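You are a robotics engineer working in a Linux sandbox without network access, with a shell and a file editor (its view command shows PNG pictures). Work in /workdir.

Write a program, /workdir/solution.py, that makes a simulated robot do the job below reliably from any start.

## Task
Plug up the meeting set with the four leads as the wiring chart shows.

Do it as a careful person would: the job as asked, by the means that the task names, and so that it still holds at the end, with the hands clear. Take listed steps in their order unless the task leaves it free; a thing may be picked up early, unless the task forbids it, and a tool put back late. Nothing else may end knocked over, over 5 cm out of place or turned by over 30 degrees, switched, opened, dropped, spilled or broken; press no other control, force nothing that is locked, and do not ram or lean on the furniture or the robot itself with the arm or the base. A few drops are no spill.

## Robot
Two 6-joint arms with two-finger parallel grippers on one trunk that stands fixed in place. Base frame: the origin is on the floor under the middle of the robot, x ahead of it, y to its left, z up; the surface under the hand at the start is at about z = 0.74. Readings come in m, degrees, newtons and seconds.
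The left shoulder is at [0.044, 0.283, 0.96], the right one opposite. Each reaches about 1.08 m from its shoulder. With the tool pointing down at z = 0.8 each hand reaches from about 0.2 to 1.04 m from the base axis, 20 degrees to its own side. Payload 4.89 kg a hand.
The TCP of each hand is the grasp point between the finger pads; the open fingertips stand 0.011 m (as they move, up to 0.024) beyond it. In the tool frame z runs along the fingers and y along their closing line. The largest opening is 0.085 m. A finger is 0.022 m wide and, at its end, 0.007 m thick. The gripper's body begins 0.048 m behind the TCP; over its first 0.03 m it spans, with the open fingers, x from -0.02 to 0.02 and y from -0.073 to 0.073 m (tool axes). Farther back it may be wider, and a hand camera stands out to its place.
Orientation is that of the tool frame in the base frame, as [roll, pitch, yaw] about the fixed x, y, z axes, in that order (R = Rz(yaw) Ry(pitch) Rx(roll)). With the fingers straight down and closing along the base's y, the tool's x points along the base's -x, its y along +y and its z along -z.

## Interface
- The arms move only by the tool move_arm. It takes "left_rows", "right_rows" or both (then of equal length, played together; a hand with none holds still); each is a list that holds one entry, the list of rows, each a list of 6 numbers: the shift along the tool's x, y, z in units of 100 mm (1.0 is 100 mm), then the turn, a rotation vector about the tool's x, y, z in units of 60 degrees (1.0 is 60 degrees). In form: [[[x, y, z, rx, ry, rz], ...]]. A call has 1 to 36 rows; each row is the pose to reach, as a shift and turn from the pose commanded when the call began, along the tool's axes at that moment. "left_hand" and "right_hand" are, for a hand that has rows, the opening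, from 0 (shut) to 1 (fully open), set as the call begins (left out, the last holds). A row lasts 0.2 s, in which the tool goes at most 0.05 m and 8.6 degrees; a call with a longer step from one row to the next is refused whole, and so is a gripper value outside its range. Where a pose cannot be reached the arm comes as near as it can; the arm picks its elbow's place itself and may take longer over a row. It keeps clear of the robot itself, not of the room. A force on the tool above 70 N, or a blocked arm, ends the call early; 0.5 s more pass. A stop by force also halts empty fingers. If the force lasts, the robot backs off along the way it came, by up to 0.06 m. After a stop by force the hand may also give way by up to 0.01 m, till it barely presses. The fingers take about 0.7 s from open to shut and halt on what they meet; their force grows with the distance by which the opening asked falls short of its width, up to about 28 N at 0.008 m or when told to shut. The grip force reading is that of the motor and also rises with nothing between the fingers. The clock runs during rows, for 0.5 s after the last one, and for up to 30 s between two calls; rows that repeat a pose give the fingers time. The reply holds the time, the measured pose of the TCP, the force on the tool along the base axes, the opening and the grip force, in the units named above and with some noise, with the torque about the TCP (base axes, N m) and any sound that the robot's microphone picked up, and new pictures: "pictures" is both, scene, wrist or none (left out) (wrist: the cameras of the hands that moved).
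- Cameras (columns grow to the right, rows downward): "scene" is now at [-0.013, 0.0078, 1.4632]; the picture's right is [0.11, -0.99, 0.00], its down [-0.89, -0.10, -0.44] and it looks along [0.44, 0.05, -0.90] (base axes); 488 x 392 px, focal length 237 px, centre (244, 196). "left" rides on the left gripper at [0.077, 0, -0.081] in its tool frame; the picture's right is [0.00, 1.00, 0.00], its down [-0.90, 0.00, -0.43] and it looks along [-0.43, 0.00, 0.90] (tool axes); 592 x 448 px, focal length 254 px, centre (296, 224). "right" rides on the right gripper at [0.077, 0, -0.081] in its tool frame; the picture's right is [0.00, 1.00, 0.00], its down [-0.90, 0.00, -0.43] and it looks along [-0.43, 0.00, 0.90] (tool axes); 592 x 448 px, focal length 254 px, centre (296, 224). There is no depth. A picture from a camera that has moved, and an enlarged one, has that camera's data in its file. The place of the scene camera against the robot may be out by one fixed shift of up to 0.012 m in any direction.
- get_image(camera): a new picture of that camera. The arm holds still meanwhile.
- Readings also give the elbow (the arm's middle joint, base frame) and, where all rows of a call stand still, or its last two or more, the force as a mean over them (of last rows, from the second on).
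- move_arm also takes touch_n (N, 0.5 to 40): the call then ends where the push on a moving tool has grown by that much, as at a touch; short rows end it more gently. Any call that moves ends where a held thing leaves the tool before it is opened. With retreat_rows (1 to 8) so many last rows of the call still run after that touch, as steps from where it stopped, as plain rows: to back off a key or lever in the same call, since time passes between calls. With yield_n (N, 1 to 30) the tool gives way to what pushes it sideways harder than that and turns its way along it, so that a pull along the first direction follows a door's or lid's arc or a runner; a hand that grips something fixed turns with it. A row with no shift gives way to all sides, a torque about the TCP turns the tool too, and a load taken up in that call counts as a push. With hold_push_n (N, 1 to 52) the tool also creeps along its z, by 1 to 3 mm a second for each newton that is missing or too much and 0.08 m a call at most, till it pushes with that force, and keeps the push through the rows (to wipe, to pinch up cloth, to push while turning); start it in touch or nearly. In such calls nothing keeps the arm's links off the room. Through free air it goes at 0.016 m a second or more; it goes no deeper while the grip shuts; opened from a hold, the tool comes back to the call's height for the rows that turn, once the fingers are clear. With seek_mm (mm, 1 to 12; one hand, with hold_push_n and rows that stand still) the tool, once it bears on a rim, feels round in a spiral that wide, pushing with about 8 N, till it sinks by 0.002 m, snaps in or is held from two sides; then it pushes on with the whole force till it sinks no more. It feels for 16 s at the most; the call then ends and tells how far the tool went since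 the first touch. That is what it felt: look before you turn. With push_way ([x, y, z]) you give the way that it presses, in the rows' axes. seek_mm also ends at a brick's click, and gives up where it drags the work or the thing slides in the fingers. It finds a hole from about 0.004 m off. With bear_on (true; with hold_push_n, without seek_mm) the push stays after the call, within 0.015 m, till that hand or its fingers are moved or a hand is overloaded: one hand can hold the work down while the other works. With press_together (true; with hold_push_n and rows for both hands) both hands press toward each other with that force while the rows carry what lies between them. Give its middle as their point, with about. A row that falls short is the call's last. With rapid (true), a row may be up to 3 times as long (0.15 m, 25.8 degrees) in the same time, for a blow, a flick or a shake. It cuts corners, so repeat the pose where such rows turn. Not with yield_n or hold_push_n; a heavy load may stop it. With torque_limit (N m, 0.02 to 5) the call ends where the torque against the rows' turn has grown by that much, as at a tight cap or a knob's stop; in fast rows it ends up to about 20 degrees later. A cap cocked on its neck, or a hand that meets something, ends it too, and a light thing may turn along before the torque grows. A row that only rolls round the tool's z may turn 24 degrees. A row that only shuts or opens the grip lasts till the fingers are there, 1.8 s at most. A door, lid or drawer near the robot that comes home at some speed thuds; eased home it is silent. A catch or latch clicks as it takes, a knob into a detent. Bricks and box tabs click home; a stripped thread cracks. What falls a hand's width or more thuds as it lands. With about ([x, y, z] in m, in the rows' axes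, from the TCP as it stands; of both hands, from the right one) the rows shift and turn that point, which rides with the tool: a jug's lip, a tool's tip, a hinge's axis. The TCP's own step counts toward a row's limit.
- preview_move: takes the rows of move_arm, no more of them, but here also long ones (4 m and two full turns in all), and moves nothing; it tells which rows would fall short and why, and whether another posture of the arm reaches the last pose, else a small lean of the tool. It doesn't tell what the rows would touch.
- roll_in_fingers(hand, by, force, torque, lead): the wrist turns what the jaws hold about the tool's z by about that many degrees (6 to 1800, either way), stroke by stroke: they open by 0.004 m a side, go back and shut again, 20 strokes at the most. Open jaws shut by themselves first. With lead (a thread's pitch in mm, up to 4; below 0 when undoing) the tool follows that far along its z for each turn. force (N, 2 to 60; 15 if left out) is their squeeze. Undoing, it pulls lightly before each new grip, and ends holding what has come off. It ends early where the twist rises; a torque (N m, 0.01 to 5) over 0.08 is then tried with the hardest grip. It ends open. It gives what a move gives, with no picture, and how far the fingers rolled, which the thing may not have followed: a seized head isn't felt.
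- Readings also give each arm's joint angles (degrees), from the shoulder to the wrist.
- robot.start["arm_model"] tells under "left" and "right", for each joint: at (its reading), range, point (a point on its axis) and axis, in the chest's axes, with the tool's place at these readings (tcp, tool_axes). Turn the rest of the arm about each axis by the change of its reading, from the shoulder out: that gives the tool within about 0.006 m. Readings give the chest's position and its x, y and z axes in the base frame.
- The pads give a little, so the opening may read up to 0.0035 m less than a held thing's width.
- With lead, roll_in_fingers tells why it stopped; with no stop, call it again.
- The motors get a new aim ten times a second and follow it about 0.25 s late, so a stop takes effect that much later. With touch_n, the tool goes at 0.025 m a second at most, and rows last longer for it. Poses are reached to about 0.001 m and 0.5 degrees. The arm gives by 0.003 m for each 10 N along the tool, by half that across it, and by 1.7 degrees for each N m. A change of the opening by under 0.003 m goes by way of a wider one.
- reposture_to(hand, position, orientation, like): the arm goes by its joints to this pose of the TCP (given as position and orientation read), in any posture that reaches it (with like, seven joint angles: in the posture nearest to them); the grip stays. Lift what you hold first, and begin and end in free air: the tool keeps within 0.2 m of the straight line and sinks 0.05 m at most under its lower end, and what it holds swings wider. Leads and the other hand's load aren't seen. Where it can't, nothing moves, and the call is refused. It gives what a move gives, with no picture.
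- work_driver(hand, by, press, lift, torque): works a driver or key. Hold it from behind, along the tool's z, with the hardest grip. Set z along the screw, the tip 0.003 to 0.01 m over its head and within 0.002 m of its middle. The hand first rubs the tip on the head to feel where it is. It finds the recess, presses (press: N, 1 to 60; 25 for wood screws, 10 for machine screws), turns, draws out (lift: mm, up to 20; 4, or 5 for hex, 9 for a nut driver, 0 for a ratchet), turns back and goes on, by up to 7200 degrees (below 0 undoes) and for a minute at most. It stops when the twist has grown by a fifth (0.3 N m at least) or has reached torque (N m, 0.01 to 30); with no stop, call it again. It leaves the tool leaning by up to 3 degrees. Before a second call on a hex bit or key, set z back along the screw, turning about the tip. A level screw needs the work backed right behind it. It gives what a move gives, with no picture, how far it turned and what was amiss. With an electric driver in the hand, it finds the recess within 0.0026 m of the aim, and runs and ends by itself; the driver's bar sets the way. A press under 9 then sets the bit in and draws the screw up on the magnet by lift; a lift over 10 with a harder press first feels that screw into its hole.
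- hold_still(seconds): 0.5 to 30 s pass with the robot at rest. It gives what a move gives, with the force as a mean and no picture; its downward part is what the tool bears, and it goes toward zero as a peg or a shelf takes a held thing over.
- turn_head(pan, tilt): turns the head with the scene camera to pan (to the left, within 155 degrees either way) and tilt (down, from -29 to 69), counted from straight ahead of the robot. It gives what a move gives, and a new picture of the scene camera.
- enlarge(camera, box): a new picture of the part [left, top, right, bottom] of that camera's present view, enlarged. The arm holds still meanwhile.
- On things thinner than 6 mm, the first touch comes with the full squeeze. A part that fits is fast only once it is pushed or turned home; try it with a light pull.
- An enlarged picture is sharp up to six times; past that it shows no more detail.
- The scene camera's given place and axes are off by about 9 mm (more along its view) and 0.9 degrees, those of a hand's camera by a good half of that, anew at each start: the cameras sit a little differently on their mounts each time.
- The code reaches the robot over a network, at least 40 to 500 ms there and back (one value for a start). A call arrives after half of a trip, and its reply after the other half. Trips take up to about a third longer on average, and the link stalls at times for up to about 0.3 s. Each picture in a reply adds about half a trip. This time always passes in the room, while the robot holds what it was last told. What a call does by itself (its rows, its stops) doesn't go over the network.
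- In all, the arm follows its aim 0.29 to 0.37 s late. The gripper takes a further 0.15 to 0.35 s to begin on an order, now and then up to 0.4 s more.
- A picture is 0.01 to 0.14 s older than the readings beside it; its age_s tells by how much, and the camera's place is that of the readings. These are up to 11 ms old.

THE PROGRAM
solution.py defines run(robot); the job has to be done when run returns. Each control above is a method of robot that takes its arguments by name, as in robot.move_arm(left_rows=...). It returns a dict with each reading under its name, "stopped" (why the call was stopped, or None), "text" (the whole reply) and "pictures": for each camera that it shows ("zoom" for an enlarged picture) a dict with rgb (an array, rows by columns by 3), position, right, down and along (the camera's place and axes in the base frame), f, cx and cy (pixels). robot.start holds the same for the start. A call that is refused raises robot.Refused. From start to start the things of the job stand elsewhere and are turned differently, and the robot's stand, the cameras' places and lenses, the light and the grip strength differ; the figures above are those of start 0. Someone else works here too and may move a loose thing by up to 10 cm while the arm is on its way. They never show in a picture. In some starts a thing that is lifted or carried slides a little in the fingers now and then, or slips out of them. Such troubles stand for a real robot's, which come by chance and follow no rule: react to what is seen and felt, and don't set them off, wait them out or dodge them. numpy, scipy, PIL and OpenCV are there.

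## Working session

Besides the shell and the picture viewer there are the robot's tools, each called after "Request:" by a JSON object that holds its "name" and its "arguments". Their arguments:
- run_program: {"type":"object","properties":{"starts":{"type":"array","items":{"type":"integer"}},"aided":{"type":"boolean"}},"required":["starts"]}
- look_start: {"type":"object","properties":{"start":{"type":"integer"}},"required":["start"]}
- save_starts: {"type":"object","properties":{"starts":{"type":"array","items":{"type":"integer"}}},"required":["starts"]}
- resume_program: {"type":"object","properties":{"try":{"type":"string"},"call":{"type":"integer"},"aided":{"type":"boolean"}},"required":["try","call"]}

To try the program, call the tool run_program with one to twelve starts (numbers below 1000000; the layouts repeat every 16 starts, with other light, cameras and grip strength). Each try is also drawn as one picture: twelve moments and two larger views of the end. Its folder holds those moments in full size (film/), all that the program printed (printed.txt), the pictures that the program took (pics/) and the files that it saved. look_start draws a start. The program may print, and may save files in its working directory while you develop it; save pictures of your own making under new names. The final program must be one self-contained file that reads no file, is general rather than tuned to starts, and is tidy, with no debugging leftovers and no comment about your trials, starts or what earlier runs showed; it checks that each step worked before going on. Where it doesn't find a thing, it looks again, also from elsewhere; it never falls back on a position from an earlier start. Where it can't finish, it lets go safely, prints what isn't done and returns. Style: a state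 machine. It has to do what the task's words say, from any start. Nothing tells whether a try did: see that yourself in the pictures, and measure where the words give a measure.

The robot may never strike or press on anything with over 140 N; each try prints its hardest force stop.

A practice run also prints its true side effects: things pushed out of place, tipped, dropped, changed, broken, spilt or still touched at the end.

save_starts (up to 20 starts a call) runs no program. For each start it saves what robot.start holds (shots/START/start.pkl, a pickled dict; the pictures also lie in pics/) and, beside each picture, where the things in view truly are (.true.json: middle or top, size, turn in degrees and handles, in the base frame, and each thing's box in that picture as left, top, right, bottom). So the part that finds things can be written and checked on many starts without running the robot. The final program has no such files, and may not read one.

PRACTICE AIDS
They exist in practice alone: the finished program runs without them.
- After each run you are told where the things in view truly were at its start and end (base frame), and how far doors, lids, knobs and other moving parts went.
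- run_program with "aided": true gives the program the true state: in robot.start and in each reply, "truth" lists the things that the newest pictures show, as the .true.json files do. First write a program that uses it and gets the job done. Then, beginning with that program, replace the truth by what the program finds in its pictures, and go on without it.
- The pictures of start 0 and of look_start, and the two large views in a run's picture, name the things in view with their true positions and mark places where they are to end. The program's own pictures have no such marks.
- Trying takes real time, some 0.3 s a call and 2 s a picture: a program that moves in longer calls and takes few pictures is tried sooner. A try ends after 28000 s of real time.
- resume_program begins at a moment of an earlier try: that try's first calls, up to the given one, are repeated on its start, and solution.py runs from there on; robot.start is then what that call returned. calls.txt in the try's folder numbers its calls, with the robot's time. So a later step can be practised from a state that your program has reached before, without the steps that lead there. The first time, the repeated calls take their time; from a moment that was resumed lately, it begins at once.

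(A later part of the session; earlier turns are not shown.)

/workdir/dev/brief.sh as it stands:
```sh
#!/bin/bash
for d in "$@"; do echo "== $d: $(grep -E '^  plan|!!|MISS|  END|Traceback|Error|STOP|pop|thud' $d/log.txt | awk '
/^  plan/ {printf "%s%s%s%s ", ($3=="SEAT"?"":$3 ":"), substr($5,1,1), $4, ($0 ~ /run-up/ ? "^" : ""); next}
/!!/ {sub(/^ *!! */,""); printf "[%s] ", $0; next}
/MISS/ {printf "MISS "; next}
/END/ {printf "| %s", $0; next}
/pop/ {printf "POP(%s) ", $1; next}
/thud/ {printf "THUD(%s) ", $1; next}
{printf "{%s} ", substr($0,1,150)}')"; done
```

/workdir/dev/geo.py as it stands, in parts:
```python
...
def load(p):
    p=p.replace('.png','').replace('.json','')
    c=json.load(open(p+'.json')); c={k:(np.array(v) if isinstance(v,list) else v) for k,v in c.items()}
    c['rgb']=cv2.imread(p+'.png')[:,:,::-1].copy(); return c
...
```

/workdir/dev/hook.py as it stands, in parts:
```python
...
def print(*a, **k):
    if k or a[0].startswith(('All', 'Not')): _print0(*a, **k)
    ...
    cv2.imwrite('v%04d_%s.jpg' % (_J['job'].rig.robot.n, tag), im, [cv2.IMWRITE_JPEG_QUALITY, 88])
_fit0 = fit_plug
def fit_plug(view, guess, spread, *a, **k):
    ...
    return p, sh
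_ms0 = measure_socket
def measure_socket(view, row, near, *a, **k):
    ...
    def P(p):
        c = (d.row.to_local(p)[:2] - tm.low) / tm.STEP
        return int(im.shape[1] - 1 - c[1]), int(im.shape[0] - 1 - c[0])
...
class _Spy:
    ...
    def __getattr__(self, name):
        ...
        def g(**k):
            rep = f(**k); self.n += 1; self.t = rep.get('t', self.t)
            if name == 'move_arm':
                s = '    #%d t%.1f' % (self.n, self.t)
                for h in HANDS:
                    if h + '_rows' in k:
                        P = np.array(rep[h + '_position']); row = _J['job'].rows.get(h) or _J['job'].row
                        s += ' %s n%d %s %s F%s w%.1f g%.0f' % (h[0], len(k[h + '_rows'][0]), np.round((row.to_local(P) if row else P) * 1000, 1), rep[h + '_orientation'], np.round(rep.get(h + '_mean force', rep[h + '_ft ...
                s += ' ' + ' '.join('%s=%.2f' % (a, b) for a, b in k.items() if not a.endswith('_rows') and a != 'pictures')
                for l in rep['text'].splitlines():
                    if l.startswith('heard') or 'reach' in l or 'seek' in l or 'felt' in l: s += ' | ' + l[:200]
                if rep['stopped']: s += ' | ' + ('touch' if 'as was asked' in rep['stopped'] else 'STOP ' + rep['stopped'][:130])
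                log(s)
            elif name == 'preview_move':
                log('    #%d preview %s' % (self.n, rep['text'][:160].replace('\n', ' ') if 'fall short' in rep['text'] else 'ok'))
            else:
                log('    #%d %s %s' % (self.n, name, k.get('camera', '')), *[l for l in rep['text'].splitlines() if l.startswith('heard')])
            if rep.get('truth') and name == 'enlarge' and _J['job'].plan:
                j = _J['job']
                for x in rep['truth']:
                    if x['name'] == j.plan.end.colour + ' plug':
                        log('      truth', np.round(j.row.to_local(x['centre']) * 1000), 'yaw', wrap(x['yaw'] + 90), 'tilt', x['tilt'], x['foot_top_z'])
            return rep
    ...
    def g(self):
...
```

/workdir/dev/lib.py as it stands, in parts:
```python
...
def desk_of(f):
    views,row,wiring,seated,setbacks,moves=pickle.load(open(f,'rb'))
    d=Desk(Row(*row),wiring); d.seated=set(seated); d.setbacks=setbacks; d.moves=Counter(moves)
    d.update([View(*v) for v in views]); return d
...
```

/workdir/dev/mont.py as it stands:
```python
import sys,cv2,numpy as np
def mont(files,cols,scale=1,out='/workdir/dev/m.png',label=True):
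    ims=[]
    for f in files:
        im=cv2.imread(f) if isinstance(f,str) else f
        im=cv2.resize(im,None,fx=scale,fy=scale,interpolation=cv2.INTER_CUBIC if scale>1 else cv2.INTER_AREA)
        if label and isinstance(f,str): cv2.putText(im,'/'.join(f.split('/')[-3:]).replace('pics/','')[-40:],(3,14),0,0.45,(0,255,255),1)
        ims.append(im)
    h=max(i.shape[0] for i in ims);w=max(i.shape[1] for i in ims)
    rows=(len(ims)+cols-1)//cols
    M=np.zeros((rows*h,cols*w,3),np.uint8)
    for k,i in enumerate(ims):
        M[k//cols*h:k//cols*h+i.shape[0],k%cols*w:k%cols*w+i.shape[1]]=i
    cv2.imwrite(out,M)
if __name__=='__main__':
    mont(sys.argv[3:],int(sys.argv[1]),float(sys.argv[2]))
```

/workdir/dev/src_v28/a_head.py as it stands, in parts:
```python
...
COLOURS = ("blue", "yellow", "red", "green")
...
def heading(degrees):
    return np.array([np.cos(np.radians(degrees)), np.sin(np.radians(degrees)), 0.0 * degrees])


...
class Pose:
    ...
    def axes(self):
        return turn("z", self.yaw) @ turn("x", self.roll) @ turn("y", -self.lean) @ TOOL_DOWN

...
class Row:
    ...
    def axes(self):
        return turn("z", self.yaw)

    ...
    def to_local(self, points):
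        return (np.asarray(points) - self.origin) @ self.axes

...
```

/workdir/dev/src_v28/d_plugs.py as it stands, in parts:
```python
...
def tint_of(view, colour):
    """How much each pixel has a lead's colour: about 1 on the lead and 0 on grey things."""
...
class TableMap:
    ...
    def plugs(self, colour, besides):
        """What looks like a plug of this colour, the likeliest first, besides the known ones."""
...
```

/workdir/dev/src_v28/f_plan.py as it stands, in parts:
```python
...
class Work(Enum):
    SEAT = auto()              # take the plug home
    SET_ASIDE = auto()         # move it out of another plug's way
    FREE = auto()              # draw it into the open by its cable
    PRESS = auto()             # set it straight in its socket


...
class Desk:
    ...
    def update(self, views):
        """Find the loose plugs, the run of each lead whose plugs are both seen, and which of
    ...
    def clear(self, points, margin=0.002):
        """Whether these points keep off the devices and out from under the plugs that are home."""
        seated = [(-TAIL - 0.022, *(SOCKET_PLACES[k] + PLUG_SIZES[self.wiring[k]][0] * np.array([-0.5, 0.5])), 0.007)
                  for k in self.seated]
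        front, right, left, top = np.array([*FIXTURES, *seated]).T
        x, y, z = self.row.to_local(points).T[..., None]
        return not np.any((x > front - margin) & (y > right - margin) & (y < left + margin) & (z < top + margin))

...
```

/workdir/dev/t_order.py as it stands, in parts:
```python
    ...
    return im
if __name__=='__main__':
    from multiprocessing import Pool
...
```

View /workdir/dev/m.png

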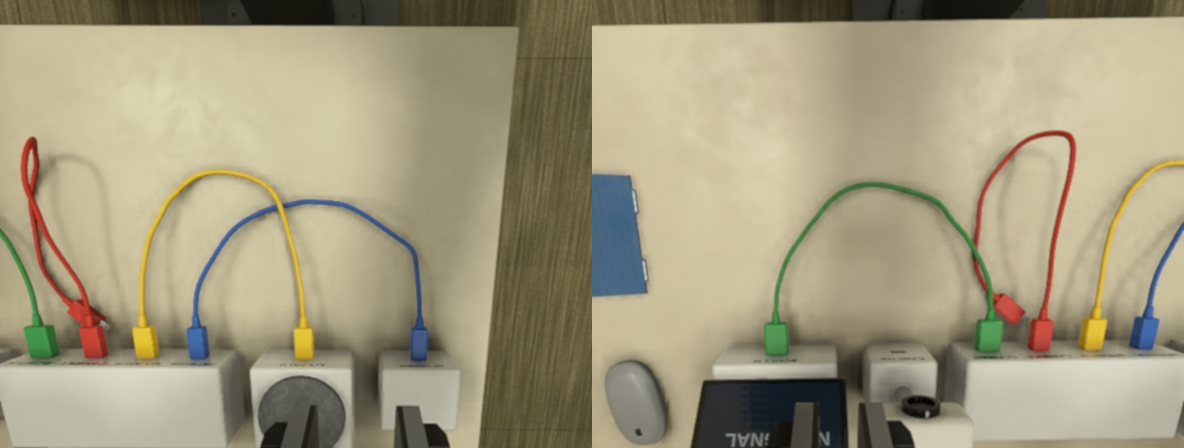

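```bash
cd /workdir && cat > dev/t_x.py <<'E'
exec(open('/workdir/dev/lib.py').read())
out={}
for n in range(16):
    f=sorted(glob.glob(glob.glob('/workdir/runs/01[56]_start%d'%n)[0]+'/desk*.pkl'))[0]
    d=desk_of(f); s='%2d (%.2f %.2f) '%(n,*d.row.origin[:2]); L={}
    for c,l in d.leads.items():
        a,b=[l.plugs[k] for k in sorted(l.plugs)]
        m=d.row.to_local((a.place+b.place)/2); v=a.place-b.place; yaw=np.degrees(np.arctan2(v[1],v[0]))-90
        depth=-(l.cable-(a.place+b.place)/2)@heading(yaw)
        s+='%s %4.0f %4.0f %3.0f d%3.0f| '%(c[0],m[0]*1000,m[1]*1000,yaw,depth.max()*1000); L[c]=(m[0],m[1],yaw)
    print(s,[a[0]+'<'+b[0] for a,b in d.pile]); out[n]=(d.row.origin,L,set(d.pile))
pickle.dump(out,open('/workdir/dev/layouts.pkl','wb'))
v=d.map.views[0]
im=v.rgb
for c in COLOURS:
    t=tint_of(v,c); print(c,im[t>0.8].mean(0) if (t>0.8).any() else None)
print(np.median(im.reshape(-1,3),0), v.focal, v.size)
E
python3 dev/t_x.py; python3 - <<'E'
import pickle
s=pickle.load(open('/workdir/shots/0/start.pkl','rb'))
print(s.keys()); print(s['arm_model']['left']['point'][0], s['arm_model']['right']['point'][0])
E
cat runs/028_start42/pics/235_zoom.json; echo; cat runs/028_start42/pics/02[0-1]_*.json
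```

```text
 0 (0.45 0.02) b  -30   34   5 d164| y -113  211   2 d162| r  -86 -239 -30 d169| g -124  -54  30 d165|  ['r<g']
 1 (0.50 -0.13) b  -46   63  -9 d164| y  -79  247   9 d164| r  -30 -182   2 d166| g -127   36  -8 d164|  ['b<g']
 2 (0.60 -0.08) b  -28   45   1 d161| y  -37  221 -16 d160| r -110 -196   6 d164| g -110  -53  23 d161|  []
 3 (0.65 -0.02) b  -82   71  12 d165| y  -96  214  -5 d163| r  -95 -264 -17 d165| g  -83  -91   2 d163|  []
 4 (0.55 0.02) b  -34   78  -8 d167| y  -95  129  18 d166| r  -86 -119  -2 d171| g -103  -72  -7 d168|  ['b<y', 'r<g']
 5 (0.60 0.02) b  -49  160 -13 d168| y  -99  226 -22 d164| r  -89 -266  23 d168| g  -35  -53 -16 d168|  ['b<y']
 6 (0.55 -0.02) b -109  104  30 d164| y -105  265 -37 d163| r  -41 -222 -16 d170| g  -88  -89 -18 d166|  []
 7 (0.60 -0.03) b  -33   41   6 d167| y  -73  257  -1 d166| r  -70 -274  12 d169| g  -50  -98   3 d167|  []
 8 (0.60 -0.13) b  -35  -38  13 d158| y  -74  271  21 d162| r  -51 -211 -27 d169| g -123   29   2 d164|  ['g<b']
 9 (0.55 -0.07) b -116  -45 -12 d168| y  -85  209 -35 d165| r  -61 -259   8 d170| g  -43   36  16 d169|  ['g<b']
10 (0.60 -0.12) b  -41  102   4 d164| y -127  233  25 d162| r -182 -121 -21 d169| g  -46  -83  31 d158|  []
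11 (0.50 -0.07) b  -45   68   3 d165| y  -79  220   4 d164| r  -93 -128 -28 d166| g -110   25  -7 d164|  ['b<g']
12 (0.50 -0.07) b  -46   83  -5 d165| y -173  137 -14 d159| r  -55 -248 -38 d170| g  -57  -56  36 d163|  ['b<y', 'r<g']
13 (0.55 -0.03) b  -65   76  -1 d168| y  -80  242   2 d167| r -148 -233 -27 d171| g  -37  -84  23 d168|  ['g<r']
14 (0.55 0.02) b  -44   95  -2 d167| y  -88  135  -8 d167| r  -47 -160   0 d171| g -121  -73  -4 d168|  ['y<b']
15 (0.50 -0.12) b  -47  121  -1 d167| y -128  252 -31 d165| r -130 -211   4 d169| g  -89  -62 -24 d167|  []
blue [ 53.2298  80.3986 131.7858]
yellow [183.1579 150.6734  43.6425]
red None
green [ 60.4475 128.957   66.9901]
[143. 137. 113.] 797.0 [488 392]
dict_keys(['stopped', 'text', 't', 'left_position', 'left_orientation', 'left_ft_force', 'left_ft_torque', 'left_gripper_width', 'left_finger_force', 'left_joint angles', 'left_elbow', 'right_position', 'right_orientation', 'right_ft_force', 'right_ft_torque', 'right_gripper_width', 'right_finger_force', 'right_joint angles', 'right_elbow', 'chest position', 'chest axes', 'head pan, tilt', 'pictures', 'arm_model'])
[0.06, 0.42, 0.0] [0.06, -0.42, 0.0]
{"position": [0.488, -0.3217, 1.1225], "right": [0.005, 1.0, 0.0007], "down": [0.9645, -0.0051, 0.2637], "along": [0.2637, -0.0007, -0.9646], "f": 1521.0, "cx": 112.2, "cy": 204.5, "age_s": 0.096}
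{"position": [0.4574, -0.1257, 0.8571], "right": [-0.0054, 1.0, 0.0046], "down": [0.4963, -0.0014, 0.8682], "along": [0.8682, 0.007, -0.4963], "f": 253.6, "cx": 296.0, "cy": 224.0, "age_s": 0.071}
```

```bash
mkdir -p /workdir/dev/sim && cd /workdir && cat > dev/world.py <<'E'
"""My own rough model of the table, the leads and two floating grippers (offline testing only)."""
import mujoco, numpy as np, cv2
from scipy.spatial.transform import Rotation as Rot
COL=("blue","yellow","red","green")
SIZES={"blue":(0.015,0.013,0.013),"yellow":(0.017,0.011,0.009),"red":(0.017,0.011,0.009),"green":(0.021,0.012,0.009)}
SOCK=np.array([0.275,0.170,0.072,0.024,-0.024,-0.072,-0.155,-0.267])
WIRING=("blue","yellow","blue","yellow","red","green","red","green")
RGB={"blue":(66,105,185),"yellow":(235,195,50),"red":(205,55,42),"green":(62,160,72)}
DEV=[(0.275,0.040,0.07,0.055),(0.170,0.052,0.10,0.062),(0.0,0.105,0.08,0.062),(-0.155,0.035,0.06,0.062),(-0.267,0.063,0.07,0.062)]
TABLE=0.74
PAR=dict(n=11,k=0.012,fl=0.0008,damp=0.0006,twist=1.0,mc=0.012,mp=0.010,mu=0.6,L=0.33,dt=0.002)
def xml(origin,P,colours):
    ox,oy=origin[:2]; n=P['n']; l=P['L']/n
    s=f'''<mujoco><compiler angle="radian"/><option timestep="{P['dt']}" integrator="implicitfast" cone="elliptic" impratio="5" iterations="30" tolerance="1e-7"/>
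<default><geom friction="{P['mu']} 0.005 0.0001" solref="0.005 1" solimp="0.98 0.995 0.0005" condim="3"/></default><worldbody>
<geom name="floor" type="plane" size="3 3 .1"/>
<geom name="table" type="box" pos="{ox+0.13} {oy-0.42} {TABLE-0.05}" size="0.40 0.79 0.05"/>'''
    for y,hw,dep,top in DEV: s+=f'<geom type="box" pos="{ox+dep/2} {oy+y} {TABLE+top/2}" size="{dep/2} {hw} {top/2}" contype="2" conaffinity="2"/>'
    s+=f'<geom type="box" pos="{ox+0.035} {oy-0.155} {TABLE+0.11}" size="0.028 0.035 0.037" contype="2" conaffinity="2"/>'
    s+=f'<geom type="box" pos="{ox+0.045} {oy-0.267} {TABLE+0.09}" size="0.012 0.06 0.035" contype="2" conaffinity="2"/>'
    def plug(c,name,sg,off):
        w,h,t=SIZES[c]; x=lambda v: off+sg*v
        return (f'<geom name="{name}" type="box" pos="{x(0)} 0 0" size="0.015 {w/2} {h/2}" mass="{P["mp"]*0.8}" contype="3" conaffinity="3"/>'
          f'<geom name="{name}t" type="box" pos="{x(0.015+t/2)} 0 0" size="{t/2} 0.0055 0.003" mass="{P["mp"]*0.1}" contype="3" conaffinity="3"/>'
          f'<geom name="{name}b" type="capsule" fromto="{x(-0.016)} 0 0 {x(-0.022)} 0 0" size="0.0035" mass="{P["mp"]*0.1}" contype="3" conaffinity="3"/>'
          f'<site name="{name}" pos="{x(0)} 0 0" euler="0 0 {0 if sg>0 else np.pi}"/>')
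    def joint(name):
        return ''.join(f'<joint name="{name}{a}" type="hinge" axis="{ax}" stiffness="{P["k"]*(P["twist"] if a=="x" else 1)}" damping="{P["damp"]}" frictionloss="{P["fl"]}" armature="2e-6" solimpfriction="0.99 0.999 0.001" solreffriction="0.005 1"/>' for a,ax in (('z','0 0 1'),('y','0 1 0'),('x','1 0 0')))
    for c in colours:
        s+=f'<body name="{c}0"><freejoint name="{c}"/>'+plug(c,c+'0',-1,-0.025)
        for i in range(n):
            s+=f'<body name="{c}s{i}" pos="{l if i else 0} 0 0">{joint(c+str(i))}<geom name="{c}s{i}" type="capsule" fromto="0 0 0 {l} 0 0" size="0.0024" mass="{P["mc"]/n}" contype="3" conaffinity="3"/>'
        s+=f'<body name="{c}1" pos="{l} 0 0">{joint(c+str(n))}'+plug(c,c+'1',1,0.025)+'</body>'*(n+2)
    act=''
    for h in ('left','right'):
        s+=f'<body name="{h}" gravcomp="1"><inertial pos="0 0 0" mass="1" diaginertia="0.01 0.01 0.01"/>'
        for a,ax in (('x','1 0 0'),('y','0 1 0'),('z','0 0 1')):
            s+=f'<joint name="{h}{a}" type="slide" axis="{ax}"/>'; act+=f'<position joint="{h}{a}" kp="5000" kv="140"/>'
        for a,ax in (('yaw','0 0 1'),('roll','1 0 0'),('lean','0 -1 0')):
            s+=f'<joint name="{h}{a}" type="hinge" axis="{ax}"/>'; act+=f'<position joint="{h}{a}" kp="50" kv="1.4"/>'
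        s+=f'<geom type="box" pos="0 0 0.075" size="0.02 0.06 0.027" contype="4" conaffinity="3" mass="0"/>'
        for sg in (1,-1):
            s+=(f'<body name="{h}f{sg}" gravcomp="1"><joint name="{h}f{sg}" type="slide" axis="0 {sg} 0" armature="0.2"/>'
                f'<geom type="box" pos="0 {sg*0.0035} -0.006" size="0.011 0.0035 0.0185" mass="0.03" contype="4" conaffinity="3" priority="1" friction="1.2 0.01 0.0001" condim="4" solimp="0.995 0.999 0.0005"/>'
                f'<geom type="box" pos="0 {sg*0.011} 0.03" size="0.011 0.007 0.018" mass="0.01" contype="4" conaffinity="3"/></body>')
        act+=f'<position joint="{h}f1" kp="5000" kv="100" forcerange="-24 24"/>'
        s+='</body>'
    s+='</worldbody><equality>'
    for h in ('left','right'): s+=f'<joint joint1="{h}f1" joint2="{h}f-1" solref="0.005 1" solimp="0.99 0.999 0.001"/>'
    for c in colours:
        for e in (0,1): s+=f'<weld name="{c}{e}" body1="{c}{e}" active="false" solref="0.01 1" solimp="0.99 0.995 0.001" torquescale="0.05"/>'
    return s+f'</equality><actuator>{act}</actuator></mujoco>'
def u_shape(x,y,yaw,L=0.33):
    """points from the left plug's tail to the right one's, row frame"""
    r=0.045; leg=(L-np.pi*r)/2; s=np.linspace(0,L,200); a=np.clip((s-leg)/r,0,np.pi)
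    p=np.stack([-0.025-np.minimum(s,leg)-r*np.sin(a)+np.maximum(0,s-leg-np.pi*r),r*np.cos(a)],1)
    c,sn=np.cos(np.radians(yaw)),np.sin(np.radians(yaw))
    return p@np.array([[c,sn],[-sn,c]])+[x,y]
class World:
    def __init__(self,origin,P=PAR,colours=COL):
        self.P=P; self.colours=colours; self.origin=np.array([origin[0],origin[1],TABLE+0.032])
        self.m=m=mujoco.MjModel.from_xml_string(xml(origin,P,colours)); self.d=d=mujoco.MjData(m)
        self.seated={}; self.sounds=[]; self.names=[c+str(e) for c in colours for e in (0,1)]
        self.hq={h:m.joint(h+'x').qposadr[0] for h in ('left','right')}; self.hv={h:m.joint(h+'x').dofadr[0] for h in ('left','right')}
        self.hc={'left':0,'right':7}; self.steps=0
        self.fingers={h:{m.body(h+'f1').id,m.body(h+'f-1').id} for h in self.hq}
        for h,y in (('left',0.69),('right',-0.69)): self.put_hand(h,[0.28,y,1.08,0,0,0]); self.put_fingers(h,0.085)
    def put_hand(self,h,q):
        self.d.qpos[self.hq[h]:self.hq[h]+6]=q; self.d.ctrl[self.hc[h]:self.hc[h]+6]=q; self.d.qvel[self.hv[h]:self.hv[h]+6]=0
    def put_fingers(self,h,w):
        self.d.qpos[self.hq[h]+6:self.hq[h]+8]=w/2; self.d.ctrl[self.hc[h]+6]=w/2
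    def hand(self,h): return self.d.qpos[self.hq[h]:self.hq[h]+6].copy()
    def width(self,h): return float(self.d.qpos[self.hq[h]+6:self.hq[h]+8].sum())
    def force(self,h): return self.d.qfrc_constraint[self.hv[h]:self.hv[h]+3].copy()
    def lay(self,c,pts,yaw0,yaw1,z=0.0):
        """pts: base xy from plug 0's tail to plug 1's tail; yaw: the plugs' headings (degrees)"""
        n=self.P['n']; w=np.concatenate([[0],np.cumsum(np.linalg.norm(np.diff(pts,axis=0),axis=1))])
        q=np.stack([np.interp(np.linspace(0,w[-1],n+1),w,pts[:,i]) for i in (0,1)],1); v=np.diff(q,axis=0)
        a=np.unwrap(np.concatenate([[np.radians(yaw0+180)],np.arctan2(v[:,1],v[:,0]),[np.radians(yaw1)]]))
        i=self.m.joint(c).qposadr[0]
        self.d.qpos[i:i+7]=[*q[0],TABLE+SIZES[c][1]/2+z,np.cos(a[0]/2),0,0,np.sin(a[0]/2)]
        self.d.qpos[i+7:i+7+3*(n+1)]=np.stack([np.diff(a),0*a[1:],0*a[1:]],1).ravel()
        j=self.m.joint(c).dofadr[0]; self.d.qvel[j:j+6+3*(n+1)]=0
    def drop_in(self,leads):
        """leads: (colour, pts, yaw0, yaw1) from the lowest to the topmost; they are held in shape as they come down"""
        m=self.m; k0=m.jnt_stiffness.copy()
        for i,(c,p,a,b) in enumerate(leads): self.lay(c,p,a,b,0.0005+0.012*i)
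        rest=m.qpos_spring.copy(); m.qpos_spring[:]=self.d.qpos; self.run(0.4)
        now=m.qpos_spring.copy()
        for u in np.linspace(0,1,10): m.qpos_spring[:]=now+(rest-now)*u; self.run(0.04)
        self.run(0.4)
    def plug(self,name):
        s=self.d.site(name); return s.xpos.copy(),s.xmat.reshape(3,3).copy()
    def cable(self,c):
        return np.array([self.d.body(f'{c}s{i}').xpos for i in range(self.P['n'])]+[self.d.body(c+'1').xpos])
    def held(self,h):
        d,m=self.d,self.m; t={}
        b=m.geom_bodyid[d.contact.geom]
        for p,q in b:
            if p in self.fingers[h]: t.setdefault(q,set()).add(p)
            elif q in self.fingers[h]: t.setdefault(p,set()).add(q)
        return [m.body(k).name for k,v in t.items() if len(v)==2 and k]
    def socket(self,k): return self.origin+[0,SOCK[k],0]
    def run(self,t):
        n=max(1,int(round(t/self.P['dt'])))
        while n>0:
            mujoco.mj_step(self.m,self.d,min(n,20)); self.steps+=min(n,20); n-=20; self.sockets()
    def sockets(self):
        m,d=self.m,self.d
        for name in self.names:
            p,A=self.plug(name); g=m.geom(name+'t'); eq=m.equality(name).id
            if name in self.seated:
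                f=d.efc_force[(d.efc_type==0)&(d.efc_id==eq)][:3]
                if len(f) and np.linalg.norm(f)>4.5 and not self.gripped(name):
                    self.strain[name]=self.strain.get(name,0)+1
                    if self.strain[name]>2:
                        del self.seated[name]; d.eq_active[eq]=0; self.sounds.append('pop'); self.popped[name]=d.time
                elif len(f) and f[0]>12 and self.gripped(name) and self.pulling:
                    del self.seated[name]; d.eq_active[eq]=0; self.sounds.append('pop'); self.popped[name]=d.time+3
                else: self.strain[name]=0
                continue
            if p[0]<self.origin[0]-0.04 or A[0,0]<0.97:
                g.contype[0]=g.conaffinity[0]=3 if p[0]<self.origin[0]-0.03 else g.contype[0]; continue
            for k in range(8):
                off=p+0.02*A[:,0]-self.socket(k)
                if WIRING[k]==name[:-1] and k not in self.seated.values() and np.hypot(*off[1:])<0.004 and abs(A[2,2])>0.95 and d.time>self.popped.get(name,-9)+1.0:
                    g.contype[0]=g.conaffinity[0]=1
                    if p[0]>self.origin[0]-0.0165:
                        b=d.body(name); R=np.diag([1,1,1.] if A[2,2]>0 else [1,-1,-1.])@A.T@b.xmat.reshape(3,3)
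                        pos=self.socket(k)-[0.0155,0,0]-R@m.site(name).pos
                        qi=Rot.from_matrix(R.T).as_quat()
                        m.eq_data[eq,:10]=[*pos,0,0,0,qi[3],*qi[:3]]
                        d.eq_active[eq]=1; self.seated[name]=k; self.sounds.append('snap')
    strain={}; popped={}; pulling=False
    def gripped(self,name): return any(name in self.held(h) for h in self.hq)
    def draw(self,pos,axes,f,cx,cy,size,rng=None):
        S=2; im=np.full((size[1]*S,size[0]*S,3),(95,82,52),np.uint8); o=self.origin
        def pr(p):
            q=(np.asarray(p)-pos)@axes; return (np.array([cx,cy])+f*q[...,:2]/np.maximum(q[...,2:],0.02))*S-0.5,q[...,2]
        def poly(p,col):
            u,z=pr(p)
            if z.max()>0.02: cv2.fillConvexPoly(im,cv2.convexHull((np.clip(u,-3e4,3e4)*8).astype(np.int32)),tuple(map(float,col)),cv2.LINE_8,3)
        def box(c,h,A=np.eye(3)): return c+(np.array([[a,b,e] for a in(-1,1) for b in(-1,1) for e in(-1,1)])*h)@A.T
        for x0 in np.arange(-0.27,0.4,0.09):
            for y0 in np.arange(-0.8,0.36,0.13): poly([[o[0]+x,o[1]+y,TABLE] for x in(x0,x0+0.091) for y in(y0,y0+0.131)],(215,205,175))
        items=[]
        for y,hw,dep,top in DEV: poly(box(np.array([o[0]+dep/2,o[1]+y,TABLE+top/2]),[dep/2,hw,top/2]),(190,186,168))
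        for k in range(8):
            if pos[0]<o[0]: poly(box(self.socket(k),[0.0001,0.007,0.003]),(30,30,30))
        ball=np.array([[1,0,0],[-1,0,0],[0,1,0],[0,-1,0],[0,0,1],[0,0,-1]]+[[a*.577,b*.577,e*.577] for a in(-1,1) for b in(-1,1) for e in(-1,1)]+[np.roll([a*.707,b*.707,0],r) for a in(-1,1) for b in(-1,1) for r in range(3)])
        for c in self.colours:
            w,h,t=SIZES[c]; p=self.cable(c); ends=[self.plug(c+'0'),self.plug(c+'1')]
            for _ in range(2): p=np.vstack([p[0],np.stack([.75*p[:-1]+.25*p[1:],.25*p[:-1]+.75*p[1:]],1).reshape(-1,3),p[-1]])
            for a,b in zip(p,p[1:]): items.append(((a+b)/2,np.vstack([a+0.0024*ball,b+0.0024*ball]),np.array(RGB[c])*0.92))
            for e,(q,A) in enumerate(ends):
                items.append((q,(box(q,np.array([0.013,w/2-0.002,h/2-0.002]),A)[:,None]+0.002*ball@A.T).reshape(-1,3),RGB[c]))
                items.append((q-0.02*A[:,0],np.vstack([q-0.016*A[:,0]+0.0041*ball,q-0.023*A[:,0]+0.0032*ball]),np.array(RGB[c])*0.95))
                if c+str(e) not in self.seated: items.append((q+0.02*A[:,0]-[0,0,0.002],box(q+(0.015+t/2)*A[:,0],[t/2,0.0055,0.003],A),(170,170,165)))
        for _,p,col in sorted(items,key=lambda it:it[0][2]): poly(p,col)
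        if pos[0]>o[0]-0.02:
            for y,hw,dep,top in DEV: poly(box(np.array([o[0]+dep/2,o[1]+y,TABLE+top]),[dep/2,hw,0.0001]),(200,196,178))
        im=cv2.GaussianBlur(cv2.resize(im,tuple(size),interpolation=cv2.INTER_AREA),(0,0),0.7)
        return im
    def top(self,scale=1.0):
        o=self.origin; ax=np.array([[0,-1,0],[-1,0,0],[0,0,-1.]]).T
        return self.draw(np.array([o[0]-0.17,o[1],TABLE+5.0]),ax,5000*scale,420*scale,190*scale,(int(840*scale),int(380*scale)))[:,:,::-1].copy()
E
cat > dev/t_x.py <<'E'
import sys,pickle,time; sys.path.insert(0,'/workdir/dev')
from world import *
from mont import mont
LAY=pickle.load(open('/workdir/dev/layouts.pkl','rb')); ims=[]
for n in (0,4,9,11,12,14):
    o,L,pile=LAY[n]; w=World(o); t=time.time()
    order=sorted(COL,key=lambda c:sum(b==c for a,b in pile))
    w.drop_in([(c,u_shape(*L[c])+o[:2],L[c][2],L[c][2]) for c in order]); print(time.time()-t,w.steps,w.d.ncon)
    t=time.time(); ims.append(w.top()); print(time.time()-t)
mont(ims,3,0.62)
E
python3 dev/t_x.py
```

```text
2.9150421619415283 600 46
0.06618976593017578
2.438627243041992 600 46
0.05996584892272949
1.7904775142669678 600 46
0.06555366516113281
2.0234954357147217 600 48
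0.06582260131835938
2.369734525680542 600 34
0.056340932846069336
2.4748520851135254 600 43
0.06616783142089844
```

View /workdir/dev/m.png

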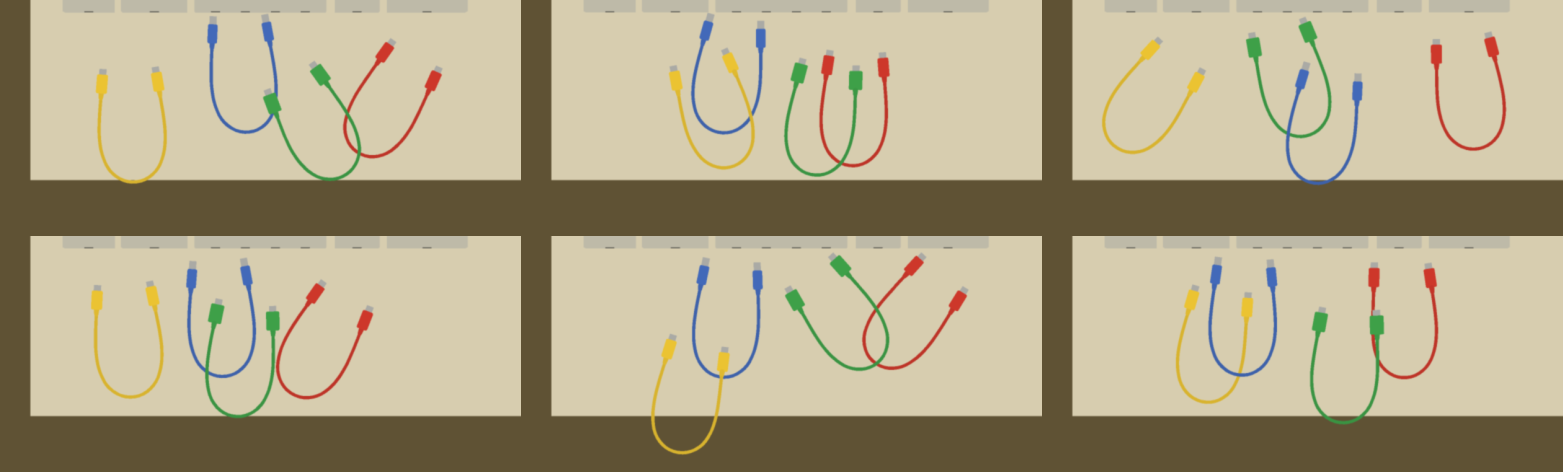

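```bash
cd /workdir && python3 - <<'E'
import re
s=open('dev/world.py').read()
s=s.replace('''integrator="implicitfast" cone="elliptic" impratio="5" iterations="30" tolerance="1e-7"/>''','''integrator="implicitfast" cone="elliptic" impratio="5" iterations="15" ls_iterations="8" tolerance="1e-6" sleep_tolerance="0.0015"><flag sleep="{P.get('sleep','enable')}"/></option>''')
s=s.replace('solref="0.005 1" solimp="0.98','solref="{2*P["dt"]} 1" solimp="0.98').replace('solreffriction="0.005 1"','solreffriction="{2*P["dt"]} 1"').replace('joint2="{h}f-1" solref="0.005 1"','joint2="{h}f-1" solref="{2*P["dt"]} 1"')
s=s.replace("dt=0.002","dt=0.004")
open('dev/world.py','w').write(s)
E
cat > dev/t_x.py <<'E'
import sys,pickle,time; sys.path.insert(0,'/workdir/dev')
from world import *
LAY=pickle.load(open('/workdir/dev/layouts.pkl','rb')); ims=[]
for n in (2,4):
  o,L,pile=LAY[n]
  for sl in ('enable','disable'):
    w=World(o,dict(PAR,sleep=sl)); 
    order=sorted(COL,key=lambda c:sum(b==c for a,b in pile))
    t=time.time(); w.drop_in([(c,u_shape(*L[c])+o[:2],L[c][2],L[c][2]) for c in order]); a=(time.time()-t)/w.steps
    for i in range(3):
        t=time.time(); mujoco.mj_step(w.m,w.d,200); print(sl,'%.2f %.2f ms'%(a*1000,(time.time()-t)*5),w.d.nefc,w.d.solver_niter[:4],w.d.nisland,np.abs(w.d.qvel).max(),w.d.tree_asleep)
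E
OMP_NUM_THREADS=1 python3 dev/t_x.py
```

```text
Still running in the background as job /tmp/bash_jobs.1000/84ecfce649d8 (pid 7091).WARNING: Nan, Inf or huge value in QACC at DOF 42. The simulation is unstable. Time = 0.4480.

WARNING: Nan, Inf or huge value in QVEL at DOF 3. The simulation is unstable. Time = 0.0600.

WARNING: Nan, Inf or huge value in QACC at DOF 78. The simulation is unstable. Time = 0.0560.

WARNING: Nan, Inf or huge value in QACC at DOF 42. The simulation is unstable. Time = 0.4480.

WARNING: Nan, Inf or huge value in QVEL at DOF 3. The simulation is unstable. Time = 0.0600.

WARNING: Nan, Inf or huge value in QACC at DOF 78. The simulation is unstable. Time = 0.0560.

WARNING: Nan, Inf or huge value in QACC at DOF 87. The simulation is unstable. Time = 0.1000.

WARNING: Nan, Inf or huge value in QVEL at DOF 87. The simulation is unstable. Time = 0.1000.

WARNING: Nan, Inf or huge value in QACC at DOF 0. The simulation is unstable. Time = 0.0720.

WARNING: Nan, Inf or huge value in QACC at DOF 87. The simulation is unstable. Time = 0.1000.

WARNING: Nan, Inf or huge value in QVEL at DOF 87. The simulation is unstable. Time = 0.1000.

WARNING: Nan, Inf or huge value in QACC at DOF 0. The simulation is unstable. Time = 0.0720.
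```

```bash
cd /workdir && kill -- -$(cat /tmp/bash_jobs.1000/84ecfce649d8/pid); rm -f MUJOCO_LOG.TXT; sed -i 's/cone="elliptic" impratio="5" iterations="15" ls_iterations="8" tolerance="1e-6"/cone="{P.get("cone","pyramidal")}" impratio="{P.get("imp",1)}" iterations="50" tolerance="1e-8"/; s/armature="2e-6"/armature="{P.get("arm",1e-5)}"/' dev/world.py; python3 --version
cat > dev/t_x.py <<'E'
import sys,pickle,time; sys.path.insert(0,'/workdir/dev')
from world import *
LAY=pickle.load(open('/workdir/dev/layouts.pkl','rb')); ims=[]
for n in (4,):
  o,L,pile=LAY[n]
  for kw in (dict(),dict(cone='elliptic',imp=5),dict(cone='elliptic',imp=1)):
    w=World(o,dict(PAR,**kw)); 
    order=sorted(COL,key=lambda c:sum(b==c for a,b in pile))
    t=time.time(); w.drop_in([(c,u_shape(*L[c])+o[:2],L[c][2],L[c][2]) for c in order]); a=(time.time()-t)/w.steps
    for i in range(3):
        t=time.time(); mujoco.mj_step(w.m,w.d,200); print(kw,'%.2f %.2f ms'%(a*1000,(time.time()-t)*5),w.d.nefc,w.d.solver_niter[:4],w.d.nisland,np.abs(w.d.qvel).max(),w.d.tree_asleep,flush=True)
E
OMP_NUM_THREADS=1 timeout 40 python3 dev/t_x.py 2>&1 | tail -20
```

```text
Python 3.13.15
{} 0.35 0.09 ms 2 [1 1 0 0] 2 8.845305305366114e-18 [  1   0   3   2 -11 -11]
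{} 0.35 0.08 ms 2 [1 1 0 0] 2 1.5169531692369615e-18 [  1   0   3   2 -11 -11]
{} 0.35 0.09 ms 2 [1 1 0 0] 2 5.3989737712736226e-17 [  1   0   3   2 -11 -11]
{'cone': 'elliptic', 'imp': 5} 0.66 0.11 ms 2 [1 1 0 0] 2 8.845713000433402e-18 [  1   0   3   2 -11 -11]
{'cone': 'elliptic', 'imp': 5} 0.66 0.11 ms 2 [1 1 0 0] 2 1.517023088172488e-18 [  1   0   3   2 -11 -11]
{'cone': 'elliptic', 'imp': 5} 0.66 0.11 ms 2 [1 1 0 0] 2 5.399222619098471e-17 [  1   0   3   2 -11 -11]
{'cone': 'elliptic', 'imp': 1} 0.69 0.11 ms 2 [1 1 0 0] 2 8.845306871784762e-18 [  1   0   3   2 -11 -11]
{'cone': 'elliptic', 'imp': 1} 0.69 0.11 ms 2 [1 1 0 0] 2 1.5169534378749901e-18 [  1   0   3   2 -11 -11]
{'cone': 'elliptic', 'imp': 1} 0.69 0.11 ms 2 [1 1 0 0] 2 5.398974727384397e-17 [  1   0   3   2 -11 -11]
```

```bash
cd /workdir && python3 - <<'E'
s=open('dev/world.py').read()
s=s.replace('''        rest=m.qpos_spring.copy(); m.qpos_spring[:]=self.d.qpos; self.run(0.4)''','''        self.d.qfrc_applied[:]=1e-12
        rest=m.qpos_spring.copy(); m.qpos_spring[:]=self.d.qpos; self.run(0.4)''')
s=s.replace('''self.run(0.04)
        self.run(0.4)''','''self.run(0.04)
        self.d.qfrc_applied[:]=0; self.run(0.6)''')
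s=s.replace("self.seated={}; self.sounds=[];","self.seated={}; self.strain={}; self.popped={}; self.sounds=[];").replace("    strain={}; popped={}; pulling=False","    pulling=False")
s=s.replace('cone="{P.get("cone","pyramidal")}" impratio="{P.get("imp",1)}"','cone="{P.get("cone","elliptic")}" impratio="{P.get("imp",5)}"')
open('dev/world.py','w').write(s)
E
cat > dev/fake.py <<'E'
"""A stand-in for the robot's interface on top of dev/world.py"""
import numpy as np, pickle
from world import *
DOWN=np.diag([-1.,1,-1]); CAM=np.array([0.077,0,-0.081]); CAX=np.array([[0,-0.9027,-0.4303],[1,0,0],[0,-0.4303,0.9027]])
H=('left','right')
def axes_of(q): return Rot.from_euler('ZXY',[q[3],q[4],-q[5]]).as_matrix()@DOWN
class Fake:
    class Refused(Exception): pass
    def __init__(self,w,rng,slip=0.0):
        self.w=w; self.rng=rng; self.slip=slip; self.t=0.0; self.cmd={h:w.hand(h) for h in H}; self.open={h:0.085 for h in H}
        self.has={h:False for h in H}; self.slip_in={h:None for h in H}; self.slips=0
        self.start=self.reply(); self.start['arm_model']={'left':{'point':[[0.06,0.42,0]]},'right':{'point':[[0.06,-0.42,0]]}}
        self.start['pictures']={c:self.camera(c) for c in (*H,'scene')}
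        for h in H: self.start[h+'_joint angles']=[0]*7
    def camera(self,c):
        if c=='scene':
            s,k=np.sin(np.radians(52)),np.cos(np.radians(52)); p=np.array([0.0,0,1.47]); A=np.array([[0,-1,0],[-s,0,-k],[k,0,-s]]).T; f,size=237.,(488,392)
        else: q=self.w.hand(c); T=axes_of(q); p=q[:3]+T@CAM; A=T@CAX; f,size=254.,(592,448)
        return dict(position=p,right=A[:,0],down=A[:,1],along=A[:,2],f=f,cx=size[0]/2,cy=size[1]/2,rgb=np.zeros((size[1],size[0],3),np.uint8))
    def reply(self,stopped=None,pictures=None):
        w=self.w; r=dict(t=self.t,stopped=stopped,pictures=pictures or {},text='heard: '+', '.join(w.sounds) if w.sounds else ''); w.sounds.clear()
        for h in H:
            q=w.hand(h); r[h+'_position']=np.round(q[:3],4).tolist(); r[h+'_orientation']=np.round(Rot.from_matrix(axes_of(q)).as_euler('xyz',degrees=True),2).tolist()
            r[h+'_gripper_width']=max(0.0,w.width(h)); r[h+'_finger_force']=22.0 if self.open[h]==0 and w.width(h)<0.03 else 0.0; r[h+'_ft_force']=w.force(h)
        return r
    def enlarge(self,camera,box):
        c=self.camera(camera); size=c['rgb'].shape[1::-1]; z=size[0]/(box[2]-box[0])
        c.update(f=c['f']*z,cx=(c['cx']-box[0])*z,cy=(c['cy']-box[1])*z)
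        c['rgb']=self.w.draw(c['position'],np.stack([c['right'],c['down'],c['along']],1),c['f'],c['cx'],c['cy'],size)
        return self.reply(pictures={'zoom':c})
    def preview_move(self,**k): return dict(text='ok',stopped=None)
    def hold_still(self,seconds): self.w.run(min(seconds,1.0)); return self.reply()
    def reposture_to(self,hand,position,orientation,like=None):
        self.cmd[hand]=np.array([*position,0,0,0]); self.w.put_hand(hand,self.cmd[hand]); self.w.run(0.02); return self.reply()
    def move_arm(self,touch_n=None,pictures=None,**k):
        w=self.w; paths={}
        for h in H:
            if h+'_rows' not in k: continue
            q=self.cmd[h]; T=axes_of(q); P=[q]
            for r in k[h+'_rows'][0]:
                a=Rot.from_matrix(T@Rot.from_rotvec(np.array(r[3:])*60,degrees=True).as_matrix()@DOWN).as_euler('ZXY')*[1,1,-1]
                a[0]=P[-1][3]+(a[0]-P[-1][3]+np.pi)%(2*np.pi)-np.pi; P.append(np.array([*(q[:3]+T@r[:3]/10),*a]))
            paths[h]=P
            if k.get(h+'_hand') is not None:
                self.open[h]=k[h+'_hand']*0.085
                if self.open[h]>0: self.has[h]=False; self.slip_in[h]=None
        stop=None; f0={h:w.force(h) for h in paths}; tick=0.04; n=len(next(iter(paths.values())))
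        w.pulling=bool(touch_n is None)
        for i in range(1,n+1):
            a={h:P[i-1] for h,P in paths.items()}; b={h:P[min(i,n-1)] for h,P in paths.items()}
            dur=0.2 if not touch_n else max(0.2,max(np.linalg.norm(b[h][:3]-a[h][:3]) for h in a)/0.04)
            self.t+=dur
            low=[h for h in paths if self.has[h] or min(a[h][2],b[h][2])<TABLE+0.10]
            if not low:
                for h in paths: w.put_hand(h,b[h]); w.put_fingers(h,self.open[h]); self.cmd[h]=b[h]
                w.run(0.2 if (w.d.tree_asleep[:len(w.colours)]<0).any() and self.busy>0 else 0.004); self.busy-=1; continue
            self.busy=6; m=int(np.ceil(dur/tick))
            for j in range(1,m+1):
                for h in paths:
                    self.cmd[h]=a[h]+(b[h]-a[h])*j/m; c=w.hc[h]; w.d.ctrl[c:c+6]=self.cmd[h]
                    want=self.open[h]/2 if self.open[h]>0 else max(-0.0002,w.width(h)/2-0.004)
                    if self.slip_in[h] is not None and self.cmd[h][2]>TABLE+0.05:
                        self.slip_in[h]-=tick
                        if self.slip_in[h]<0: want=0.014
                        if self.slip_in[h]<-0.5: self.slip_in[h]=None; self.slips+=1
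                    w.d.ctrl[c+6]+=np.clip(want-w.d.ctrl[c+6],-0.0015,0.0015)
                w.run(dur/m)
                for h in paths:
                    if self.open[h]==0 and not self.has[h] and w.width(h)>0.002 and w.held(h):
                        self.has[h]=True; self.slip_in[h]=self.rng.uniform(0.1,2.0) if self.rng.random()<self.slip else None
                    if self.has[h] and w.width(h)<0.001: self.has[h]=False; stop='the held thing left the tool'
                    way=b[h][:3]-a[h][:3]; F=w.force(h)
                    if touch_n and way.any() and (-(F-f0[h])@way/np.linalg.norm(way)>touch_n or 'snap' in w.sounds): stop='as was asked'
                    if np.linalg.norm(F)>70: stop='stopped by force'
                if stop: break
            if stop: break
        if stop:
            for h in paths:
                if 'snap' not in w.sounds: w.d.ctrl[w.hc[h]:w.hc[h]+6]=self.cmd[h]=w.hand(h)
            w.run(0.2)
        return self.reply(stop)
    busy=0
def shortcuts(g,w):
    """skip the calibration and measure a held plug by the truth"""
    Job,State,Row,Desk,Plug,Trouble=(g[k] for k in ('Job','State','Row','Desk','Plug','Trouble'))
    def find_set(self):
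        self.row=Row(w.origin.copy(),0.0); self.rows={h:self.row for h in H}; self.desk=Desk(self.row,WIRING); return State.SURVEY
    def fit_plug(view,guess,spread,*a,_f=g['fit_plug'],**k):
        if not k.get('held'): return _f(view,guess,spread,*a,**k)
        p,A=min((w.plug(guess.colour+e) for e in '01'),key=lambda x:np.linalg.norm(x[0]-guess.place))
        if A[:,2]@guess.axes[:,2]<0: A=A*[1,-1,-1]
        return Plug(guess.colour,p,A),1.0 if np.linalg.norm(p-guess.place)<0.012 and A[:,0]@guess.axes[:,0]>0.6 and A[:,1]@guess.axes[:,1]>0.9 else 0.3
    Job.find_set=find_set; g['fit_plug']=fit_plug; g['measure_socket']=lambda *a,**k: None
LAY=pickle.load(open('/workdir/dev/layouts.pkl','rb'))
def layout(seed):
    rng=np.random.default_rng(seed)
    if seed<1000:
        o,L,pile=LAY[seed%16]; order=sorted(COL,key=lambda c:sum(b==c for a,b in pile)-sum(a==c for a,b in pile))
        return o,{c:np.array(L[c])+(seed>=16)*rng.normal(size=3)*[0.0015,0.0015,1] for c in COL},order
    while True:
        L={c:np.array(LAY[rng.integers(16)][1][c])+rng.normal(size=3)*[0.015,0.015,8] for c in COL}; order=list(rng.permutation(COL)); ok=True; S={}
        for c in COL:
            u=u_shape(*L[c]); d=np.array([np.cos(np.radians(L[c][2])),np.sin(np.radians(L[c][2]))])
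            S[c]=(u,np.array([e+t*d for e in (u[0],u[-1]) for t in (0.01,0.025,0.04,0.05)]))
            ok&=S[c][1][:,0].max()<-0.004 and S[c][1][:,1].max()<0.325 and S[c][1][:,1].min()>-0.33 and u[:,0].min()>-0.335
        for c in COL:
            for e in COL:
                if c!=e:
                    gap=lambda a,b: np.linalg.norm(a[:,None]-b,axis=2).min()
                    ok&=gap(S[c][1],S[e][1])>0.024 and (order.index(c)>order.index(e) or gap(S[c][1],S[e][0])>0.018)
        if ok: return LAY[rng.integers(16)][0],L,order
def make(seed,P=PAR):
    o,L,order=layout(seed); w=World(o,P)
    w.drop_in([(c,u_shape(*L[c])+o[:2],L[c][2],L[c][2]) for c in order]); return w
E
cat > dev/sim.py <<'E'
"""python3 dev/sim.py NAME SRCDIR seeds... : episodes in my own model"""
import os; os.environ['OMP_NUM_THREADS']=os.environ['OPENBLAS_NUM_THREADS']='1'
import sys,glob,time,shutil,signal; sys.path.insert(0,'/workdir/dev')
from fake import *
cv2.setNumThreads(1)
def episode(job):
    name,code,seed=job; d='/workdir/dev/sim/%s/s%d'%(name,seed); shutil.rmtree(d,ignore_errors=True); os.makedirs(d); os.chdir(d)
    t=time.process_time(); w=make(seed); g={'__name__':'__main__'}; exec(code,g); shortcuts(g,w); exec(open('/workdir/dev/hook.py').read(),g)
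    g['_print0']=lambda *a,**k: None; g['_save']=lambda *a,**k: None
    r=Fake(w,np.random.default_rng(seed+7),float(os.environ.get('SLIP',0.04))); err=''
    def late(*a): raise TimeoutError('late')
    signal.signal(signal.SIGALRM,late); signal.alarm(900)
    try: g['run'](r)
    except Exception as e: err=repr(e)
    signal.alarm(0)
    cv2.imwrite('end.jpg',w.top()); J=g['_J']['job']; txt=open('log.txt').read()
    s='%d %s home %d rounds %d troubles %d free %d aside %d pops %d slips %d cpu %.0f steps %d %s'%(seed,'ok' if len(w.seated)==8 else 'FAIL',len(w.seated),J.rounds,J.troubles,txt.count('\nPINCH'),txt.count(' SET_ASIDE '),txt.count('pop'),r.slips,time.process_time()-t,w.steps,err)
    open('result.txt','w').write(s+'\n')
    if len(w.seated)==8 and J.rounds<12 and not os.environ.get('KEEP'):
        for f in sorted(glob.glob('desk*.pkl')): os.remove(f)
    return s
if __name__=='__main__':
    from multiprocessing import Pool
    name,src=sys.argv[1:3]; code=''.join(open(f).read() for f in sorted(glob.glob(src+'/[a-z]_*.py')))
    seeds=[k for a in sys.argv[3:] for k in (range(*map(int,a.split(':'))) if ':' in a else [int(a)])]
    with Pool(int(os.environ.get('J',2)),maxtasksperchild=1) as p:
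        for s in p.imap_unordered(episode,[(name,code,k) for k in seeds]): print(s,flush=True)
E
KEEP=1 timeout 500 python3 dev/sim.py t src 2 9; dev/brief.sh dev/sim/t/s*; df -h /workdir | tail -1
```

```text
2 ok home 8 rounds 17 troubles 5 free 0 aside 0 pops 0 slips 1 cpu 242 steps 39311 
== dev/sim/t/s2: 
== dev/sim/t/s9: 
/dev/vda        252G  4.5G   77G   6% /
```

```bash
cd /workdir && ls dev/sim/t/s2 dev/sim/t/s9; head -c 1500 dev/sim/t/s2/log.txt; pgrep -fa sim.py
```

```text
dev/sim/t/s2:
desk0002.pkl
desk0019.pkl
desk0037.pkl
desk0055.pkl
desk0073.pkl
desk0084.pkl
desk0102.pkl
desk0120.pkl
desk0138.pkl
desk0160.pkl
desk0181.pkl
desk0199.pkl
desk0217.pkl
desk0231.pkl
desk0242.pkl
desk0254.pkl
desk0267.pkl
desk0279.pkl
desk0292.pkl
desk0304.pkl
desk0315.pkl
desk0327.pkl
end.jpg
log.txt
map0003.jpg
map0020.jpg
map0038.jpg
map0056.jpg
map0074.jpg
map0085.jpg
map0103.jpg
map0121.jpg
map0138.jpg
map0161.jpg
map0182.jpg
map0200.jpg
map0218.jpg
map0232.jpg
map0242.jpg
map0255.jpg
map0267.jpg
map0280.jpg
map0292.jpg
map0305.jpg
map0315.jpg
map0328.jpg
result.txt

dev/sim/t/s9:
desk0002.pkl
desk0019.pkl
desk0037.pkl
desk0054.pkl
desk0072.pkl
desk0090.pkl
desk0104.pkl
desk0122.pkl
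desk0140.pkl
desk0158.pkl
desk0176.pkl
desk0188.pkl
desk0194.pkl
desk0206.pkl
desk0212.pkl
desk0224.pkl
desk0245.pkl
desk0256.pkl
desk0268.pkl
desk0281.pkl
desk0293.pkl
desk0299.pkl
desk0311.pkl
desk0317.pkl
desk0329.pkl
desk0342.pkl
desk0354.pkl
desk0365.pkl
desk0377.pkl
desk0390.pkl
desk0402.pkl
desk0415.pkl
desk0427.pkl
desk0433.pkl
desk0445.pkl
desk0451.pkl
desk0463.pkl
desk0469.pkl
desk0481.pkl
desk0487.pkl
desk0499.pkl
desk0517.pkl
desk0529.pkl
desk0540.pkl
desk0552.pkl
desk0563.pkl
desk0575.pkl
desk0586.pkl
desk0598.pkl
desk0609.pkl
desk0621.pkl
desk0632.pkl
desk0644.pkl
desk0655.pkl
desk0667.pkl
desk0678.pkl
desk0690.pkl
desk0701.pkl
desk0713.pkl
desk0724.pkl
desk0736.pkl
log.txt
map0003.jpg
map0020.jpg
map0038.jpg
map0055.jpg
map0073.jpg
map0091.jpg
map0105.jpg
map0123.jpg
map0141.jpg
map0159.jpg
map0176.jpg
map0189.jpg
map0194.jpg
map0207.jpg
map0212.jpg
map0225.jpg
map0246.jpg
map0256.jpg
map0269.jpg
map0281.jpg
map0294.jpg
map0299.jpg
map0312.jpg
map0317.jpg
map0330.jpg
map0342.jpg
map0355.jpg
map0365.jpg
map0378.jpg
map0390.jpg
map0403.jpg
map0415.jpg
map0428.jpg
map0433.jpg
map0446.jpg
map0451.jpg
map0464.jpg
map0469.jpg
map0482.jpg
map0487.jpg
map0500.jpg
map0517.jpg
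map0530.jpg
map0540.jpg
map0553.jpg
map0563.jpg
map0576.jpg
map0586.jpg
map0599.jpg
map0609.jpg
map0622.jpg
map0632.jpg
map0645.jpg
map0655.jpg
map0668.jpg
map0678.jpg
map0691.jpg
map0701.jpg
map0714.jpg
map0724.jpg
map0737.jpg
```

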